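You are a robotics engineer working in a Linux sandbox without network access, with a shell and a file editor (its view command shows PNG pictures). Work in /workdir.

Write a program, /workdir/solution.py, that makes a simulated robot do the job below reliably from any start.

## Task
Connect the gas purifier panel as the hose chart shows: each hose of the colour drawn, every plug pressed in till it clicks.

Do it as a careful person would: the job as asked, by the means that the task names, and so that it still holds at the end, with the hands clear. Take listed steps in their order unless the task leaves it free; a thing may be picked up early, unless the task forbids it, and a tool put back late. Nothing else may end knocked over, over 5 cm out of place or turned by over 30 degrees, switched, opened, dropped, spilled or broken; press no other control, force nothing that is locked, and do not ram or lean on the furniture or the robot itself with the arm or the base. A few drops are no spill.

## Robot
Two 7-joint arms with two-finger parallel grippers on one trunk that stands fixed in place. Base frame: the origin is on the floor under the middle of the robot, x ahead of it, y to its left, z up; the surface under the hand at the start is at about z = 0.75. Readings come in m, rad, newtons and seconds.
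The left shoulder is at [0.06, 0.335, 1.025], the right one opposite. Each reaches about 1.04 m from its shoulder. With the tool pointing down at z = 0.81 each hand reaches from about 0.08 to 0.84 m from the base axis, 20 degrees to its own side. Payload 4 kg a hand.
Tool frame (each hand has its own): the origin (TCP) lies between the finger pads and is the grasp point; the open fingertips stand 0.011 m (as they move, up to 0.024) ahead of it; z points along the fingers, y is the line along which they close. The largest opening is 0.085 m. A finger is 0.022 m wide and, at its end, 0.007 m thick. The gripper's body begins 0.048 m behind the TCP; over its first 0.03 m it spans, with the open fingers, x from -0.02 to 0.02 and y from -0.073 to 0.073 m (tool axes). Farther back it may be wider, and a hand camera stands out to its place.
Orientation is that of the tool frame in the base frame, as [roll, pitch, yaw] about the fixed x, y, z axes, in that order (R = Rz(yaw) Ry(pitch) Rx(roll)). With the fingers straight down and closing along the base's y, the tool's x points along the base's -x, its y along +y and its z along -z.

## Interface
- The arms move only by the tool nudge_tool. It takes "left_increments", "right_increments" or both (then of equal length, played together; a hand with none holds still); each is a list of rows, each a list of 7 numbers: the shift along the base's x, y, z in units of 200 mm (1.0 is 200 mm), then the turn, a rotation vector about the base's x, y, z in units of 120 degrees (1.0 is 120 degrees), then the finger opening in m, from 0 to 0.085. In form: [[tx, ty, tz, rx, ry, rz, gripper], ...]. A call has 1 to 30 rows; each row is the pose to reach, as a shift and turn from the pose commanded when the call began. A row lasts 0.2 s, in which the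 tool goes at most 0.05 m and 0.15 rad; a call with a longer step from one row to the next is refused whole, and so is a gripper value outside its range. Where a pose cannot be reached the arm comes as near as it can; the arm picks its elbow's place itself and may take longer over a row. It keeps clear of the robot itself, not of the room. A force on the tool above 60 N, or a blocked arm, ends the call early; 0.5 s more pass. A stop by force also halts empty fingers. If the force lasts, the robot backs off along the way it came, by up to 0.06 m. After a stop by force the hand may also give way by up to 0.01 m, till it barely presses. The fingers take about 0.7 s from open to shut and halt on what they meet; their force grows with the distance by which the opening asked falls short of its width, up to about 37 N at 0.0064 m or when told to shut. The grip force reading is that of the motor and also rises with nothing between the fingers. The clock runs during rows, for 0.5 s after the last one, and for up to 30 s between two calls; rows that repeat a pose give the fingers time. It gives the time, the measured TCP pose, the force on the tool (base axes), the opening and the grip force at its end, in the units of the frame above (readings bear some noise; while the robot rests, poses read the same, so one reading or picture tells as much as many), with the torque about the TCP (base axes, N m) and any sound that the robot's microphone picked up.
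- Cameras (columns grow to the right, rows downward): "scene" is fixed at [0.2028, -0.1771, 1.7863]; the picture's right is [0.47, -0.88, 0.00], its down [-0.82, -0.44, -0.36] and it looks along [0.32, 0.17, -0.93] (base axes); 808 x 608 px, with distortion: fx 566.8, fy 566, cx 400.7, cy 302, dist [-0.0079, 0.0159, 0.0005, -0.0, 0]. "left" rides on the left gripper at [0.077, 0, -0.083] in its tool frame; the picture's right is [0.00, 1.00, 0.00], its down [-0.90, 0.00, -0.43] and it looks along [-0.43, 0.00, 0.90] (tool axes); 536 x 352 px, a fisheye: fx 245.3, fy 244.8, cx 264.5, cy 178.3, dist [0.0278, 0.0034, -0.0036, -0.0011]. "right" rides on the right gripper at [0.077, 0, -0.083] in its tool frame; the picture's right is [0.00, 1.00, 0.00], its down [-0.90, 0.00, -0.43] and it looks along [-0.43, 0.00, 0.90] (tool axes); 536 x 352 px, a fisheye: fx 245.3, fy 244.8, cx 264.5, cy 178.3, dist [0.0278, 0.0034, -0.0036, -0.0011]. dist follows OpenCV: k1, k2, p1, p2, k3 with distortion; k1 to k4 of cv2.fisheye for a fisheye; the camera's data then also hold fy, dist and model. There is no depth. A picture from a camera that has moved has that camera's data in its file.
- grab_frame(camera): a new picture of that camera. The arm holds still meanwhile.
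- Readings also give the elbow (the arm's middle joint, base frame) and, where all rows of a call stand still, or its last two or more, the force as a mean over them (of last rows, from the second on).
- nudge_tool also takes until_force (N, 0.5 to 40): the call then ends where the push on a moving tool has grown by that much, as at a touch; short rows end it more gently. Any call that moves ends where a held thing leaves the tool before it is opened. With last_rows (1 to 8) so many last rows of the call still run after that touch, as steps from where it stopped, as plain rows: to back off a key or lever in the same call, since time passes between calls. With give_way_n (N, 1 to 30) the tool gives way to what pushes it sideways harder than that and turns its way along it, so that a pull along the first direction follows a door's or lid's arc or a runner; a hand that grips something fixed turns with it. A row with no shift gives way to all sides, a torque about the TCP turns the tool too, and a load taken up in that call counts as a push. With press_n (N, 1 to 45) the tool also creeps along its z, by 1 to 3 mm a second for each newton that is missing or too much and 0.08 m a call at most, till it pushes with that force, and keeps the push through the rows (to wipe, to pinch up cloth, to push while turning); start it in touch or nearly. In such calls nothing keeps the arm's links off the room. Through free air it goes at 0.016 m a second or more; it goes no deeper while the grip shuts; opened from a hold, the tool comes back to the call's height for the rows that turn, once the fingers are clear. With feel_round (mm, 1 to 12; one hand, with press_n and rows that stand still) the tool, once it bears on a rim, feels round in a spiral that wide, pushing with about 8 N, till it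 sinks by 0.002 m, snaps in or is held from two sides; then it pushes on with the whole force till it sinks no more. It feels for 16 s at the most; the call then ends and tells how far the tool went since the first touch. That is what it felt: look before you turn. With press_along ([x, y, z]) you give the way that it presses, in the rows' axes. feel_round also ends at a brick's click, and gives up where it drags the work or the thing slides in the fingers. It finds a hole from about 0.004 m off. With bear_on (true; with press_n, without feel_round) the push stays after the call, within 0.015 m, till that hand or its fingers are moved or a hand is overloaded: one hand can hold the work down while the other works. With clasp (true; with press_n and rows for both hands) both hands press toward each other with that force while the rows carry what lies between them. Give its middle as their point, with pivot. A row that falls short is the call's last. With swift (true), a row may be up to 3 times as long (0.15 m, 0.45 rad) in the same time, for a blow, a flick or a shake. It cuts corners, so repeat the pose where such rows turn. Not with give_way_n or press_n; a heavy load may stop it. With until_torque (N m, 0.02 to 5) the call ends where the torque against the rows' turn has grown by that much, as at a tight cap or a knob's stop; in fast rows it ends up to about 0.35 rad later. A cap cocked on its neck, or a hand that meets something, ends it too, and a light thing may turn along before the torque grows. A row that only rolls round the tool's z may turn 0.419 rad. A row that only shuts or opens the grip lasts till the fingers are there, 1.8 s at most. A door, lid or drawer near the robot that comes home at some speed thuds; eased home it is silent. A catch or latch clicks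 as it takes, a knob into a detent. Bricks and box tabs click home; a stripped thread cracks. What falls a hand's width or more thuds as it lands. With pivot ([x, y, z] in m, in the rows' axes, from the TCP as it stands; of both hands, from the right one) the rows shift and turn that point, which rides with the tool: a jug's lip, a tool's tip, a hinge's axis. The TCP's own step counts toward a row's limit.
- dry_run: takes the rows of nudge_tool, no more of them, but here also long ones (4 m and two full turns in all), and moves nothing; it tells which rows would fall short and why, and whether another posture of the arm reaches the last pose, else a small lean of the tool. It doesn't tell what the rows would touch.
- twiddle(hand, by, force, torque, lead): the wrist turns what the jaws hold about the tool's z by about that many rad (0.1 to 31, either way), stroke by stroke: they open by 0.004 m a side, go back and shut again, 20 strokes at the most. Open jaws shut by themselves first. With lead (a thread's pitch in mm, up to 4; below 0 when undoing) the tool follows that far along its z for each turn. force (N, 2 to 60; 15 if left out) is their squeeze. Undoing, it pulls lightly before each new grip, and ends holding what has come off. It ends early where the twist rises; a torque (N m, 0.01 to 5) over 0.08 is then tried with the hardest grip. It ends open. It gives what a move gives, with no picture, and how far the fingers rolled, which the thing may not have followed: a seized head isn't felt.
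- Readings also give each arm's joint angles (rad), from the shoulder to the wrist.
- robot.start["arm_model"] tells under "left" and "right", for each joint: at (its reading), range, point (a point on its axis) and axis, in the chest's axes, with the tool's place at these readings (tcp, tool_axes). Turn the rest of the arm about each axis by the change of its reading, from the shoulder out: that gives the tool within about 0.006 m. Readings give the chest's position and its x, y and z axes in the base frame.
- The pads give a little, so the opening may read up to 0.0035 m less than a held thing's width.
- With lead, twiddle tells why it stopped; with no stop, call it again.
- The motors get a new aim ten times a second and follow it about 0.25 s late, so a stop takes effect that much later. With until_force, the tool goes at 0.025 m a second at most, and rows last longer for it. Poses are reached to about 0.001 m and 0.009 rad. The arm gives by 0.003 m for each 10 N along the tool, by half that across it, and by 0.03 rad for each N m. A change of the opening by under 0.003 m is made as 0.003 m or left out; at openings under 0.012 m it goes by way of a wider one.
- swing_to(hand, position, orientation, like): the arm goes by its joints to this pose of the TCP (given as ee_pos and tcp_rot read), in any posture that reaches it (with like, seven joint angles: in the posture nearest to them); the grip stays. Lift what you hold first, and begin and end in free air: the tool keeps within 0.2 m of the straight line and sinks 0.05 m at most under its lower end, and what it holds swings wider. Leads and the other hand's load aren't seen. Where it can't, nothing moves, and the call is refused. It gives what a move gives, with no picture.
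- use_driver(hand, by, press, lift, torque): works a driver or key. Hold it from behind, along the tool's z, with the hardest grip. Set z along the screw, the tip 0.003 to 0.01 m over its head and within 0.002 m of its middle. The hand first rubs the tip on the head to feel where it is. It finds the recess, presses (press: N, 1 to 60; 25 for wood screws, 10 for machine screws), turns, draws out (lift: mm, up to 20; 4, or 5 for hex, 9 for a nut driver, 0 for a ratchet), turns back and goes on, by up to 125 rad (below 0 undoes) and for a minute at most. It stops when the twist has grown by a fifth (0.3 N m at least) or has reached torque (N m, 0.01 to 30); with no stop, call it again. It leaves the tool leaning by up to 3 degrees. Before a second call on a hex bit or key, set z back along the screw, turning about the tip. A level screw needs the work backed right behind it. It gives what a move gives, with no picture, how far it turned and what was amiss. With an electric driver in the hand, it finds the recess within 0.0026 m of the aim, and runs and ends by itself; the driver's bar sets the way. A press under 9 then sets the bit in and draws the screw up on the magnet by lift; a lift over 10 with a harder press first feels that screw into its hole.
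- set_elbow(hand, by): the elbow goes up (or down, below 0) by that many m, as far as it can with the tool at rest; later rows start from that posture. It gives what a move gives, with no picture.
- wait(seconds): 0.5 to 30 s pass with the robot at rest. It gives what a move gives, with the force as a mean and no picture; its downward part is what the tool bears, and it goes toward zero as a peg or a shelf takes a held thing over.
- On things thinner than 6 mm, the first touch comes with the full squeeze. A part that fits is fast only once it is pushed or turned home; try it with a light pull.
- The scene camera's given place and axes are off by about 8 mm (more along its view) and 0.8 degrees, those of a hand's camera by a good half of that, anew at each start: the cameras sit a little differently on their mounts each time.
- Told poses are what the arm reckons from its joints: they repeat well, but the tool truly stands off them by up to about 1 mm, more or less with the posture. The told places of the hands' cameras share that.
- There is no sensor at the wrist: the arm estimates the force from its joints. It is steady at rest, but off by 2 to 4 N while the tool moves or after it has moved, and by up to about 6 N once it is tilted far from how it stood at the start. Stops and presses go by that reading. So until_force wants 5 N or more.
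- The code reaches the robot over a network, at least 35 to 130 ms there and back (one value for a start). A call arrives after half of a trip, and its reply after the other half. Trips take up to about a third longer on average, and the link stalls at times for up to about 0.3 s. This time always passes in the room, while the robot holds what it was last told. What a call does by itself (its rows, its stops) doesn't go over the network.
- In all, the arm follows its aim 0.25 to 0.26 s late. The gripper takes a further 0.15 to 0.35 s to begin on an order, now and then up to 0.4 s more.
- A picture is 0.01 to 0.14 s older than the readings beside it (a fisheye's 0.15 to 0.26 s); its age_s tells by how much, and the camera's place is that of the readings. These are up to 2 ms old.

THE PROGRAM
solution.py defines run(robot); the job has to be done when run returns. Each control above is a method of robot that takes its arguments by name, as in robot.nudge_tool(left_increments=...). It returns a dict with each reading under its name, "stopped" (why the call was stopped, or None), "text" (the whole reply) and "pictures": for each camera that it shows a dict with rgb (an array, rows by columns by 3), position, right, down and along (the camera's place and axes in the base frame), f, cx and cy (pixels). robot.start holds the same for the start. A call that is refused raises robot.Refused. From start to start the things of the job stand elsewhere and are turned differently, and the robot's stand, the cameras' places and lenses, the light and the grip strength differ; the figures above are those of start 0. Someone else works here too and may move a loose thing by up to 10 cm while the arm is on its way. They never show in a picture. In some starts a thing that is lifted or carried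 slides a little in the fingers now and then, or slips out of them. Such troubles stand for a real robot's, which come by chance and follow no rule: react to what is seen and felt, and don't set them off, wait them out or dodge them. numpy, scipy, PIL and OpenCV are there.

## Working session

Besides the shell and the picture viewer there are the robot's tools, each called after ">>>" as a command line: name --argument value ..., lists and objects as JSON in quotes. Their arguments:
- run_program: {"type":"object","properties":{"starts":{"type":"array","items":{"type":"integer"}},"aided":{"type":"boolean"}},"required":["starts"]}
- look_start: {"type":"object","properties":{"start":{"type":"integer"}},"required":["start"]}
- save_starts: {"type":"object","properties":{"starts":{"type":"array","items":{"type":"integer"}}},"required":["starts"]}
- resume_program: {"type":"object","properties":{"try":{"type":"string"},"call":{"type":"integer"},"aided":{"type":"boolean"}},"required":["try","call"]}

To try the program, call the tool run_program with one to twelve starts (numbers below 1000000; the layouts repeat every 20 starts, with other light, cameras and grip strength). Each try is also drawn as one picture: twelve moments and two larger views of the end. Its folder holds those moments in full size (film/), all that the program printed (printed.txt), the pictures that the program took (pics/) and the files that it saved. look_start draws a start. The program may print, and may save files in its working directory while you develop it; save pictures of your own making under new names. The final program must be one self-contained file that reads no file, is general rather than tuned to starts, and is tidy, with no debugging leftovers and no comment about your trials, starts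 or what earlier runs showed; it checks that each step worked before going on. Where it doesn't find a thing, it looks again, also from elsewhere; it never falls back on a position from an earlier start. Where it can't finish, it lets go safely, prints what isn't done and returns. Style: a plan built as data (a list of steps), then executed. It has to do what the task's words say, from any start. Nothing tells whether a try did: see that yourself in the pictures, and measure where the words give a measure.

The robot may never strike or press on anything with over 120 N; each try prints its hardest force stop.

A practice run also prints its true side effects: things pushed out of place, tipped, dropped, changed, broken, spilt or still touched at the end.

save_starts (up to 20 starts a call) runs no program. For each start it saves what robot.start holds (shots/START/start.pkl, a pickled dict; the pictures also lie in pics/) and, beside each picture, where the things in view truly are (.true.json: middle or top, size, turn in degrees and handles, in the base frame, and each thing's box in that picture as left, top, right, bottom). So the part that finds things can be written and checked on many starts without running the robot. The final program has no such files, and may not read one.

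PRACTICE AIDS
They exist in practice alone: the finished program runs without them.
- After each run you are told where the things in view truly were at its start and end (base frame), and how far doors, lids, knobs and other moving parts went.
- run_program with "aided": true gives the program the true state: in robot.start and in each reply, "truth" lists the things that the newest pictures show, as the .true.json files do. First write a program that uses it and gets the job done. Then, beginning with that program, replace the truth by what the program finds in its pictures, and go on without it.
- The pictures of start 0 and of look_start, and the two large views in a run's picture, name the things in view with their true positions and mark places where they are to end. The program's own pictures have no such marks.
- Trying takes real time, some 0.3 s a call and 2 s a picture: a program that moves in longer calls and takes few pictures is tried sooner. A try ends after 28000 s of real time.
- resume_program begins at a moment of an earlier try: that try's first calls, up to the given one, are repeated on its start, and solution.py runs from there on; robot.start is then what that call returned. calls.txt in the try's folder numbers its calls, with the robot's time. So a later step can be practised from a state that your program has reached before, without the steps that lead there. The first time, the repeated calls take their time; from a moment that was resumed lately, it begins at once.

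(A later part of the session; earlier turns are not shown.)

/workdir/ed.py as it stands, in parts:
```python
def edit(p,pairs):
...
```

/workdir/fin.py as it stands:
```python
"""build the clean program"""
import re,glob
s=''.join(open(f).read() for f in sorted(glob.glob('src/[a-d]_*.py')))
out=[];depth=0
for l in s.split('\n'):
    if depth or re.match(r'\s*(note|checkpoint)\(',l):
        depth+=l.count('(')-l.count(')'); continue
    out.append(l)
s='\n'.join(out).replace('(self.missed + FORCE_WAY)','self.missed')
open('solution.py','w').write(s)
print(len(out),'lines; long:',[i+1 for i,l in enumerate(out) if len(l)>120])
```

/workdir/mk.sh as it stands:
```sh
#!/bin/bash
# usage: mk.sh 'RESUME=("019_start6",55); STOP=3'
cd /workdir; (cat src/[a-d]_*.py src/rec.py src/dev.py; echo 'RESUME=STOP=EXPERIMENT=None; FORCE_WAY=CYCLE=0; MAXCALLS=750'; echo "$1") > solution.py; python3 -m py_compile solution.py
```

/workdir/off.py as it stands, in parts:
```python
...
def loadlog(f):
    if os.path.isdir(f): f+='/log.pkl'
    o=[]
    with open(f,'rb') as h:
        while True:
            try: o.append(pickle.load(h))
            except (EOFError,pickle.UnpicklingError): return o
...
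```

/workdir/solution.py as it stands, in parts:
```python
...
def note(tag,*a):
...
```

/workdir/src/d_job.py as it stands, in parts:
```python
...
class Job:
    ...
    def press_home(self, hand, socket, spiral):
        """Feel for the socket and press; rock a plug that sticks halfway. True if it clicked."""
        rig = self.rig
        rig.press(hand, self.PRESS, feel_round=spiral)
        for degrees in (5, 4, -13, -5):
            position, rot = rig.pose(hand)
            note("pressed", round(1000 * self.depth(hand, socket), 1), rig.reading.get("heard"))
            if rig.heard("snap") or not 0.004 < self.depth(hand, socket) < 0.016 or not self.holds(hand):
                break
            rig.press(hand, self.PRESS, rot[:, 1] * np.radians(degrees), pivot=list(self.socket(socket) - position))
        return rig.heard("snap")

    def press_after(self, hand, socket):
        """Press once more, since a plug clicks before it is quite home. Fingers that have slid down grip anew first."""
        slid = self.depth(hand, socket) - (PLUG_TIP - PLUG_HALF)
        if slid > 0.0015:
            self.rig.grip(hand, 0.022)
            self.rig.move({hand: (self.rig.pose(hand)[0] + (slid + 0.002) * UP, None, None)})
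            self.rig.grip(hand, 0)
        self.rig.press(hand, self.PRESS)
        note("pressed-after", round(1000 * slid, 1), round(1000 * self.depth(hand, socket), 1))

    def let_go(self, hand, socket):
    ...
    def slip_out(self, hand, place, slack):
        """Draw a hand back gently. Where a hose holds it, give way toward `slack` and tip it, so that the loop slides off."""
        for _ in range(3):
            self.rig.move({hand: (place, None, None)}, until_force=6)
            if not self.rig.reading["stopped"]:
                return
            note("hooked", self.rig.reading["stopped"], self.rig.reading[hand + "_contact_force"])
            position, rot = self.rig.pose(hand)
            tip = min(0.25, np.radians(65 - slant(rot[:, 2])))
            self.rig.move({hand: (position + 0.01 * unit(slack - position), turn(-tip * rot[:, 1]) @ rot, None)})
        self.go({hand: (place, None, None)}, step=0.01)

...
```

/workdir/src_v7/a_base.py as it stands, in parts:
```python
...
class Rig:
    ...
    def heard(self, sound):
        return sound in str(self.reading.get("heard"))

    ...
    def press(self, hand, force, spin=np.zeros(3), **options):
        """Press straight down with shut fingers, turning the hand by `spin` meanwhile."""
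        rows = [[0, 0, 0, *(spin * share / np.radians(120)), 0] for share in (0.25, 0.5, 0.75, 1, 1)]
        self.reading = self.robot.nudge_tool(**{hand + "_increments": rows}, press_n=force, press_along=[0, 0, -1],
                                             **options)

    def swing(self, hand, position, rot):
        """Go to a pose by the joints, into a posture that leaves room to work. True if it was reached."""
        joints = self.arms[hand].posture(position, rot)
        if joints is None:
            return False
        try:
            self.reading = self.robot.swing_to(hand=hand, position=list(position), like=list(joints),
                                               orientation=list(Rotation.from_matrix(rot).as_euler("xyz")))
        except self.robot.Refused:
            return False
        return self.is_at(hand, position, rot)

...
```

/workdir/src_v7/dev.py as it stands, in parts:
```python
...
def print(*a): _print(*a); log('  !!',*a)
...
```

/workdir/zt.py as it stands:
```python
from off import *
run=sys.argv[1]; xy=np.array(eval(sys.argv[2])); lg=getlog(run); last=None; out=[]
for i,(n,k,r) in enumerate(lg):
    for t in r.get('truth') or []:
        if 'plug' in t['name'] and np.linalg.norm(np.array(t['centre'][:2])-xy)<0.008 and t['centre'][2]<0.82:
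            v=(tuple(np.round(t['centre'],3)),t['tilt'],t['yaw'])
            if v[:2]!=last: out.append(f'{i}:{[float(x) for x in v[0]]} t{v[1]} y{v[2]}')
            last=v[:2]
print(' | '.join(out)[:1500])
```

```bash
cd /workdir; tail -22 runs/041_start34/trace.txt | cut -c1-230
```

```text
      [4 grab_frame t= real=9(+1.0) left ]
  ## slide [0.622, -0.063, 0.827] tilt 1.5 None inhand [1.1, 0.0, 19.4] 42.2 ERR [0.2, -0.0, -0.7] ang 1.5 truetilt 0 slide 0.2 far 4.0 match 0.83
      [5 nudge_tool t=139.6 real=10(+1.2) l:[0.61, -0.064, 0.831] w=0.0147 F=[-0.3, 1.0, 0.4]  ]
      [6 nudge_tool t=143.4 real=16(+5.8) l:[0.61, -0.063, 0.818] w=0.0147 F=[-0.3, 1.1, -0.3] ['the left tool went since the first touch: [-0.0007, -0.0002, -0.0099]', 'heard: snap', 'stopped in row 5 (left hand): it sank and bea
  ## pressed 11.7 snap
      [7 nudge_tool t=145.0 real=18(+2.0) l:[0.61, -0.063, 0.817] w=0.0147 F=[-9.8, 8.2, 25.5]  ]
  ## pressed-after -0.3 12.1
before [ 0.6098 -0.0634  0.8172]
      [8 nudge_tool t=146.6 real=20(+1.8) l:[0.61, -0.066, 0.816] w=0.028 F=[-1.2, -1.8, 0.0]  ]
  dz 0 [ 0.6097 -0.0665  0.8161] [-1.2, -1.8, 0.0]
      [9 wait t=148.2 real=21(+1.6)  ]
waited [ 0.6097 -0.0665  0.8161] [-1.3, -1.8, 0.0]
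      [10 nudge_tool t=149.0 real=22(+0.7) l:[0.61, -0.066, 0.816] w=0.028 F=[-1.2, -1.8, 0.0]  ]
  dz 0 [ 0.6097 -0.0665  0.8161] [-1.2, -1.8, 0.0]
      [11 nudge_tool t=150.8 real=24(+1.8) l:[0.611, -0.068, 0.814] w=0.0323 F=[-2.9, 1.7, 20.1]  ]
  dz 0.001 [ 0.611  -0.0675  0.8143] [-2.9, 1.7, 20.1]
      [12 nudge_tool t=151.6 real=25(+0.8) l:[0.611, -0.067, 0.815] w=0.0259 F=[-2.7, 0.0, 13.7]  ]
  dz 0.005 [ 0.6107 -0.0668  0.8149] [-2.7, 0.0, 13.7]
      [13 nudge_tool t=152.4 real=26(+0.9) l:[0.611, -0.067, 0.815] w=0.0259 F=[-0.6, -0.1, 7.2]  ]
  dz 0.005 [ 0.6108 -0.0666  0.815 ] [-0.6, -0.1, 7.2]
      [14 nudge_tool t=153.3 real=27(+1.2) l:[0.609, -0.065, 0.829] w=0.028 F=[-1.4, -1.9, 1.3] ['stopped in row 1 (left hand): the held thing left the tool; the commanded pose is now the measured one'] ]
  dz 0.02 [ 0.6094 -0.0649  0.8288] [-1.4, -1.9, 1.3]
```

```bash
cd /workdir; ./mk.sh 'RESUME=("040_start34",71)
def EXPERIMENT(job):
    rig=job.rig
    def lg(hand,socket):
        def row(dz,w=0.028,**k):
            rig.reading=rig.robot.nudge_tool(**{hand+"_increments":[[0,0,dz/0.2,0,0,0,w]]},**k); log("  dz",dz,rig.pose(hand)[0].round(4),rig.reading[hand+"_contact_force"])
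        log("before",rig.pose(hand)[0].round(4))
        rig.press(hand,2); log("relaxed",rig.pose(hand)[0].round(4),rig.reading[hand+"_contact_force"])
        row(0); row(0.001); row(0.005); row(0.005); row(0.02)
        job.held[hand]=None; rig.opening[hand]=0.028
        p=rig.pose(hand)[0]; rig.move({hand:(p+[-0.05,SIDE[hand]*0.05,0.05],None,None)},{hand:(p+[-0.08,SIDE[hand]*0.1,0.15],None,None)})
    job.let_go=lg
    job.advance("brown",dict(left="OXYGEN OUT",right="CARRIER"))
    job.advance("brown",dict(left="OXYGEN OUT",right="CARRIER"))
'
```

```text
(no output)
```

>>> resume_program --try "040_start34" --call 71 --aided true

```text
start 34: the program ran to its end; ended at 176 s after 29 calls; force stops 0; side effects: none; picture: runs/042_start34/film.png
truly, at the start (base frame, m): brown gas hose middle [0.608, 0.283, 0.753]; brown hose plug middle [0.523, 0.27, 0.757], turned -68.0 degrees; brown hose plug middle [0.538, 0.233, 0.757], turned -68.0 degrees; brown gas hose middle [0.59, -0.312, 0.753]; brown hose plug middle [0.509, -0.283, 0.757], turned -96.0 degrees; brown hose plug middle [0.505, -0.323, 0.757], turned -96.0 degrees; brown gas hose middle [0.82, -0.313, 0.753]; brown hose plug middle [0.742, -0.278, 0.757], turned -101.0 degrees; brown hose plug middle [0.735, -0.317, 0.757], turned -101.0 degrees; red gas hose middle [0.447, 0.355, 0.753]; red hose plug middle [0.362, 0.335, 0.757], turned -58.0 degrees; red hose plug middle [0.383, 0.301, 0.757], turned -58.0 degrees; red gas hose middle [0.776, -0.188, 0.753]; red hose plug middle [0.708, -0.132, 0.757], turned -96.0 degrees; red hose plug middle [0.703, -0.172, 0.757], turned -97.0 degrees; blue gas hose middle [0.786, 0.293, 0.753]
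truly, at the end (base frame, m): brown gas hose middle [0.608, 0.283, 0.753]; brown hose plug middle [0.523, 0.27, 0.757], turned -68.0 degrees; brown hose plug middle [0.538, 0.233, 0.757], turned -68.0 degrees; brown gas hose middle [0.59, -0.312, 0.753]; brown hose plug middle [0.509, -0.283, 0.757], turned -96.0 degrees; brown hose plug middle [0.505, -0.323, 0.757], turned -96.0 degrees; brown gas hose middle [0.606, -0.1, 0.881]; brown hose plug middle [0.61, -0.135, 0.801], turned -5.0 degrees; brown hose plug middle [0.622, -0.063, 0.801], turned -143.0 degrees; red gas hose middle [0.447, 0.355, 0.753]; red hose plug middle [0.362, 0.335, 0.757], turned -58.0 degrees; red hose plug middle [0.383, 0.301, 0.757], turned -58.0 degrees; red gas hose middle [0.776, -0.188, 0.753]; red hose plug middle [0.708, -0.132, 0.757], turned -96.0 degrees; red hose plug middle [0.703, -0.172, 0.757], turned -97.0 degrees; blue gas hose middle [0.786, 0.293, 0.753]
```

```bash
cd /workdir; grep -v "grab_frame\|##" runs/042_start34/trace.txt | cut -c1-200
```

```text
      [1 nudge_tool t=136.7 real=4(+4.3) l:[0.611, -0.064, 0.94] w=0.0147 F=[-0.8, 1.2, 0.1] r:[0.622, -0.224, 0.959] w=0.0144 F=[-1.6, -0.3, 0.8]  ]
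      [3 nudge_tool t=138.6 real=8(+2.5) l:[0.611, -0.063, 0.843] w=0.0147 F=[-0.4, 0.5, -0.9] r:[0.621, -0.223, 0.879] w=0.0144 F=[-2.8, 0.3, -0.3]  ]
      [5 nudge_tool t=139.5 real=10(+1.0) l:[0.61, -0.065, 0.831] w=0.0147 F=[-0.6, 1.1, 0.3]  ]
      [6 nudge_tool t=143.4 real=15(+5.9) l:[0.61, -0.064, 0.818] w=0.0147 F=[0.6, -0.1, 0.0] ['the left tool went since the first touch: [-0.0007, -0.0002, -0.0096]', 'heard: snap', 'stopped in row 5
      [7 nudge_tool t=145.0 real=18(+2.1) l:[0.61, -0.064, 0.817] w=0.0147 F=[-9.7, 7.2, 25.6]  ]
before [ 0.6098 -0.064   0.8173]
      [8 nudge_tool t=146.6 real=19(+1.9) l:[0.61, -0.064, 0.818] w=0.0147 F=[-0.5, 1.4, 2.2]  ]
relaxed [ 0.6103 -0.0639  0.8175] [-0.5, 1.4, 2.2]
      [9 nudge_tool t=147.8 real=21(+1.2) l:[0.609, -0.066, 0.816] w=0.028 F=[1.4, -1.8, -0.4]  ]
  dz 0 [ 0.6093 -0.0664  0.8156] [1.4, -1.8, -0.4]
      [10 nudge_tool t=148.6 real=22(+1.2) l:[0.609, -0.066, 0.816] w=0.028 F=[1.6, -2.0, -1.2]  ]
  dz 0.001 [ 0.609  -0.0661  0.8159] [1.6, -2.0, -1.2]
      [11 nudge_tool t=149.4 real=23(+0.8) l:[0.609, -0.066, 0.821] w=0.028 F=[-0.8, -1.0, -2.1]  ]
  dz 0.005 [ 0.609  -0.0658  0.8209] [-0.8, -1.0, -2.1]
      [12 nudge_tool t=150.2 real=23(+0.7) l:[0.609, -0.065, 0.827] w=0.0285 F=[-1.8, -1.3, -1.2]  ]
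  dz 0.005 [ 0.6091 -0.0649  0.827 ] [-1.8, -1.3, -1.2]
      [13 nudge_tool t=151.8 real=25(+1.3) l:[0.61, -0.065, 0.847] w=0.0285 F=[-1.3, 1.1, 0.9]  ]
  dz 0.02 [ 0.6101 -0.0646  0.8468] [-1.3, 1.1, 0.9]
      [14 nudge_tool t=153.5 real=26(+1.6) l:[0.529, 0.036, 0.997] w=0.0285 F=[0.4, 1.2, 0.1]  ]
      [15 nudge_tool t=155.4 real=28(+2.3) r:[0.602, -0.141, 0.902] w=0.0144 F=[-1.1, -1.4, 1.5]  ]
      [16 set_elbow t=158.4 real=32(+3.6) r:[0.603, -0.14, 0.902] w=0.0144 F=[-3.1, -0.5, -0.9]  ]
      [18 nudge_tool t=159.9 real=35(+1.5) r:[0.603, -0.141, 0.846] w=0.0144 F=[-1.2, 0.0, 0.9]  ]
      [20 nudge_tool t=160.8 real=36(+1.0) r:[0.603, -0.14, 0.833] w=0.0144 F=[-1.7, -0.3, 1.8]  ]
      [21 nudge_tool t=166.2 real=43(+7.0) r:[0.601, -0.142, 0.82] w=0.0144 F=[-1.7, 0.7, 1.5] ['the right tool went since the first touch: [-0.0021, -0.0012, -0.0121]', 'heard: snap', 'stopped in row
      [22 nudge_tool t=167.8 real=45(+1.9) r:[0.601, -0.142, 0.819] w=0.0144 F=[-7.8, -3.7, 25.8]  ]
before [ 0.6011 -0.1419  0.8193]
      [23 nudge_tool t=169.4 real=48(+2.2) r:[0.602, -0.142, 0.819] w=0.0144 F=[-2.3, 0.3, 1.7]  ]
relaxed [ 0.6015 -0.1417  0.8194] [-2.3, 0.3, 1.7]
      [24 nudge_tool t=170.8 real=49(+1.2) r:[0.602, -0.142, 0.819] w=0.0285 F=[-2.5, 0.3, 1.8]  ]
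  dz 0 [ 0.6016 -0.1417  0.8194] [-2.5, 0.3, 1.8]
      [25 nudge_tool t=171.6 real=49(+0.4) r:[0.601, -0.142, 0.82] w=0.0285 F=[-2.5, -0.7, 1.3]  ]
  dz 0.001 [ 0.6014 -0.1417  0.8203] [-2.5, -0.7, 1.3]
      [26 nudge_tool t=172.4 real=50(+0.4) r:[0.601, -0.142, 0.826] w=0.0285 F=[-2.3, -1.1, -0.8]  ]
  dz 0.005 [ 0.6013 -0.1421  0.8256] [-2.3, -1.1, -0.8]
      [27 nudge_tool t=173.2 real=50(+0.4) r:[0.602, -0.142, 0.831] w=0.0285 F=[-1.9, 0.0, -1.4]  ]
  dz 0.005 [ 0.6019 -0.1425  0.8307] [-1.9, 0.0, -1.4]
      [28 nudge_tool t=174.0 real=51(+0.7) r:[0.602, -0.143, 0.851] w=0.0285 F=[-2.8, 0.2, -0.4]  ]
  dz 0.02 [ 0.6019 -0.1429  0.8508] [-2.8, 0.2, -0.4]
      [29 nudge_tool t=175.9 real=52(+1.3) r:[0.521, -0.242, 1.0] w=0.0285 F=[-2.0, -0.8, -3.0]  ]
```

```bash
cd /workdir; cat > /tmp/e.py <<'E'
from ed import edit
edit('src/a_base.py',[('''    def swing(self, hand, position, rot):''','''    def unload(self, hand):
        """Take the force off after a press: till then the arm aims well below where it stands."""
        if not self.reading["stopped"]:
            self.press(hand, 2)

    def swing(self, hand, position, rot):''')])
edit('src/d_job.py',[('''        return rig.heard("snap")
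''','''        clicked = rig.heard("snap")
        rig.unload(hand)
        return clicked
'''),('''        self.rig.press(hand, self.PRESS)
        note(''','''        self.rig.press(hand, self.PRESS)
        self.rig.unload(hand)
        note('''),
('''        """Draw a hand back gently. Where a hose holds it, give way toward `slack` and tip it, so that the loop slides off."""''',
'''        """Draw a hand back gently. If a loop of hose holds it, give way toward `slack` and tip the loop off."""''')])
E
PYTHONPATH=. python3 /tmp/e.py; python3 fin.py; awk 'length>120{print FILENAME":"FNR": "$0}' solution.py; ./mk.sh 'RESUME=("040_start34",546)'
```

```text
1367 lines; long: []
```

>>> resume_program --try "040_start34" --call 546 --aided true

```text
start 34: the program ran to its end; ended at 996 s after 28 calls; force stops 0; side effects: none; picture: runs/043_start34/film.png
truly, at the start (base frame, m): brown gas hose middle [0.608, 0.283, 0.753]; brown hose plug middle [0.523, 0.27, 0.757], turned -68.0 degrees; brown hose plug middle [0.538, 0.233, 0.757], turned -68.0 degrees; brown gas hose middle [0.59, -0.312, 0.753]; brown hose plug middle [0.509, -0.283, 0.757], turned -96.0 degrees; brown hose plug middle [0.505, -0.323, 0.757], turned -96.0 degrees; brown gas hose middle [0.82, -0.313, 0.753]; brown hose plug middle [0.742, -0.278, 0.757], turned -101.0 degrees; brown hose plug middle [0.735, -0.317, 0.757], turned -101.0 degrees; red gas hose middle [0.447, 0.355, 0.753]; red hose plug middle [0.362, 0.335, 0.757], turned -58.0 degrees; red hose plug middle [0.383, 0.301, 0.757], turned -58.0 degrees; red gas hose middle [0.776, -0.188, 0.753]; red hose plug middle [0.708, -0.132, 0.757], turned -96.0 degrees; red hose plug middle [0.703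, -0.172, 0.757], turned -97.0 degrees; blue gas hose middle [0.786, 0.293, 0.753]
truly, at the end (base frame, m): brown gas hose middle [0.559, 0.156, 0.825]; brown hose plug middle [0.571, 0.094, 0.802], turned -30.0 degrees; brown hose plug middle [0.611, 0.165, 0.801], turned -178.0 degrees; brown gas hose middle [0.581, 0.02, 0.865]; brown hose plug middle [0.57, -0.063, 0.801], turned -3.0 degrees; brown hose plug middle [0.623, 0.093, 0.801], turned 170.0 degrees; brown gas hose middle [0.576, -0.1, 0.841]; brown hose plug middle [0.609, -0.135, 0.801], turned -4.0 degrees; brown hose plug middle [0.622, -0.063, 0.801], turned -144.0 degrees; red gas hose middle [0.498, 0.144, 0.876]; red hose plug middle [0.467, 0.094, 0.801], turned -44.0 degrees; red hose plug middle [0.545, 0.166, 0.802], turned 131.0 degrees; red gas hose middle [0.53, -0.077, 0.849]; red hose plug middle [0.466, -0.062, 0.801], turned -131.0 degrees; red hose plug middle [0.543, -0.135, 0.801], turned 32.0 degrees; blue gas hose middle [0.536, 0.131, 0.832]
open [] real 85
```

```bash
cd /workdir; grep -v "grab_frame\|====" runs/043_start34/trace.txt | cut -c1-260
```

```text
== checkpoint 546 step 14 {'left': 'along', 'right': None} 13 [[-1.1, 1.1, -1.5, 2.1, -2.2, -0.7, 0.4], [0.5, 0.4, -0.8, 1.9, -2.2, -1.0, -1.8]]
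      [1 nudge_tool t=959.8 real=4(+4.1) l:[0.542, 0.176, 0.9] w=0.0147 F=[-0.1, -0.2, -0.1]  ]
      [3 nudge_tool t=961.3 real=9(+3.7) l:[0.541, 0.176, 0.843] w=0.0147 F=[0.8, -0.4, -0.6]  ]
  ## slide [0.544, 0.164, 0.828] tilt 1.4 None inhand [0.9, 0.0, 19.9] 41.9 ERR [0.3, -0.9, -0.4] ang 1.3 truetilt 1 slide 0.0 far -0.7 match 0.90
      [5 nudge_tool t=962.2 real=13(+2.9) l:[0.543, 0.176, 0.832] w=0.0147 F=[-0.4, 0.0, 0.2]  ]
      [6 nudge_tool t=965.5 real=26(+12.5) l:[0.542, 0.178, 0.821] w=0.0147 F=[-0.2, -0.2, 2.1] ['the left tool went since the first touch: [-0.0006, 0.0012, -0.0082]', 'stopped in row 5 (left hand): it sank and bears again, or is held from two sides; the comm
  ## pressed 8.7 None
      [7 nudge_tool t=967.0 real=31(+5.4) l:[0.543, 0.175, 0.821] w=0.0147 F=[-7.3, 4.7, 24.8]  ]
  ## pressed 8.9 None
      [8 nudge_tool t=968.6 real=36(+5.1) l:[0.543, 0.173, 0.821] w=0.0147 F=[-8.0, 7.4, 27.9]  ]
  ## pressed 8.7 None
      [9 nudge_tool t=970.2 real=42(+5.3) l:[0.542, 0.179, 0.817] w=0.0147 F=[-5.5, 2.6, 23.1] ['heard: snap'] ]
  ## pressed 12.8 snap
      [10 nudge_tool t=971.8 real=46(+4.5) l:[0.542, 0.179, 0.818] w=0.0147 F=[0.2, -0.7, 1.5]  ]
      [11 nudge_tool t=973.4 real=51(+4.8) l:[0.542, 0.179, 0.817] w=0.0147 F=[-5.6, 2.5, 25.2]  ]
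      [12 nudge_tool t=975.0 real=55(+4.4) l:[0.542, 0.179, 0.818] w=0.0147 F=[-0.1, -0.8, 0.7]  ]
  ## pressed-after -0.1 11.9
      [13 nudge_tool t=976.2 real=59(+3.6) l:[0.542, 0.18, 0.817] w=0.0272 F=[0.5, 0.5, 0.8]  ]
      [14 nudge_tool t=977.2 real=62(+2.5) l:[0.535, 0.204, 0.829] w=0.0272 F=[0.4, -1.3, 1.0]  ]
      [15 nudge_tool t=979.6 real=68(+6.0) l:[0.531, 0.219, 0.858] w=0.0272 F=[4.2, -5.0, 0.3] ["stopped in row 2 (left hand): the force on the tool changed by as much as was asked; the commanded pose now lies on the row's line, as far along as the tool got"] 
  ## hooked stopped in row 2 (left hand): the force on the tool changed by as much as was asked; the commanded pose now lies on the row's line, as far along as the tool got [4.2, -5.0, 0.3]
      [16 nudge_tool t=980.6 real=70(+2.7) l:[0.532, 0.212, 0.856] w=0.0275 F=[-0.1, 0.4, -0.1]  ]
      [17 nudge_tool t=982.8 real=73(+2.8) l:[0.526, 0.237, 0.887] w=0.0275 F=[-0.2, -0.2, -0.1]  ]
      [18 nudge_tool t=988.2 real=76(+2.7) l:[0.461, 0.28, 0.977] w=0.0275 F=[-0.1, -1.3, -1.1]  ]
  ## untwist left [-1.311, 1.482, -1.803, 1.977, -2.435, -0.913, 0.808]
      [19 nudge_tool t=990.4 real=77(+1.2) l:[0.44, 0.235, 1.02] w=0.0504 F=[-0.5, -0.8, 0.2]  ]
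      [20 nudge_tool t=992.5 real=78(+1.1) l:[0.504, 0.145, 0.98] w=0.0851 F=[-0.3, -0.7, -0.9] r:[0.503, -0.116, 0.98] w=0.0851 F=[0.3, -0.3, -0.1]  ]
      [23 nudge_tool t=993.9 real=81(+0.6) l:[0.504, 0.145, 0.98] w=0.0851 F=[-0.5, -0.2, 0.3] r:[0.504, -0.115, 0.981] w=0.0851 F=[-0.1, -0.6, -0.6]  ]
      [26 nudge_tool t=996.0 real=83(+1.0) l:[0.44, 0.235, 1.02] w=0.0504 F=[-0.9, 1.1, 0.5] r:[0.44, -0.205, 1.02] w=0.0504 F=[-0.1, 0.1, 1.0]  ]
```

```bash
cd /workdir; python3 zt.py 043_start34 0.571,0.094; python3 zt.py 043_start34 0.545,0.165;  python3 zt.py 040_start34 0.571,0.094 | cut -c1-900; python3 - <<'E'
from off import *
lg=loadlog('runs/043_start34')
print([t for t in lg[-1][2]['truth'] if 'plug' in t['name']][:3])
E
```

```text
0:[0.571, 0.093, 0.801] t0 y-32.0 | 13:[0.571, 0.093, 0.801] t1 y-32.0 | 14:[0.571, 0.094, 0.801] t3 y-31.0 | 15:[0.57, 0.095, 0.802] t8 y-30.0 | 16:[0.571, 0.094, 0.802] t3 y-30.0
5:[0.545, 0.165, 0.814] t1 y132.0 | 6:[0.545, 0.166, 0.804] t2 y132.0 | 7:[0.546, 0.164, 0.803] t3 y132.0 | 8:[0.546, 0.164, 0.803] t4 y132.0 | 9:[0.545, 0.166, 0.801] t4 y132.0 | 10:[0.545, 0.166, 0.802] t3 y132.0 | 11:[0.545, 0.166, 0.802] t4 y132.0 | 12:[0.545, 0.166, 0.802] t3 y132.0 | 13:[0.545, 0.166, 0.802] t1 y132.0
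229:[0.572, 0.094, 0.815] t1 y-30.0 | 230:[0.571, 0.093, 0.801] t1 y-32.0 | 292:[0.571, 0.093, 0.801] t0 y-32.0 | 555:[0.571, 0.093, 0.801] t1 y-32.0 | 556:[0.569, 0.097, 0.802] t13 y-29.0 | 557:[0.571, 0.093, 0.803] t1 y-31.0
[{'name': 'brown hose plug', 'centre': [0.571, 0.094, 0.802], 'size': [0.015, 0.015, 0.046], 'yaw': -30.0, 'tilt': 3, 'foot_top_z': [0.778, 0.825]}, {'name': 'brown hose plug', 'centre': [0.611, 0.165, 0.801], 'size': [0.015, 0.015, 0.046], 'yaw': -178.0, 'tilt': 1, 'foot_top_z': [0.778, 0.824]}, {'name': 'brown hose plug', 'centre': [0.57, -0.063, 0.801], 'size': [0.015, 0.015, 0.046], 'yaw': -3.0, 'tilt': 0, 'foot_top_z': [0.778, 0.824]}]
```

```bash
cd /workdir; rm -rf src_v8; cp -r src src_v8; python3 fin.py; python3 -m py_compile solution.py; python3 -m pyflakes solution.py 2>&1 | head; grep -n "note\|checkpoint\|FORCE_WAY" solution.py; cp solution.py final_v8.py
```

```text
1367 lines; long: []
python3.13: No module named pyflakes
```

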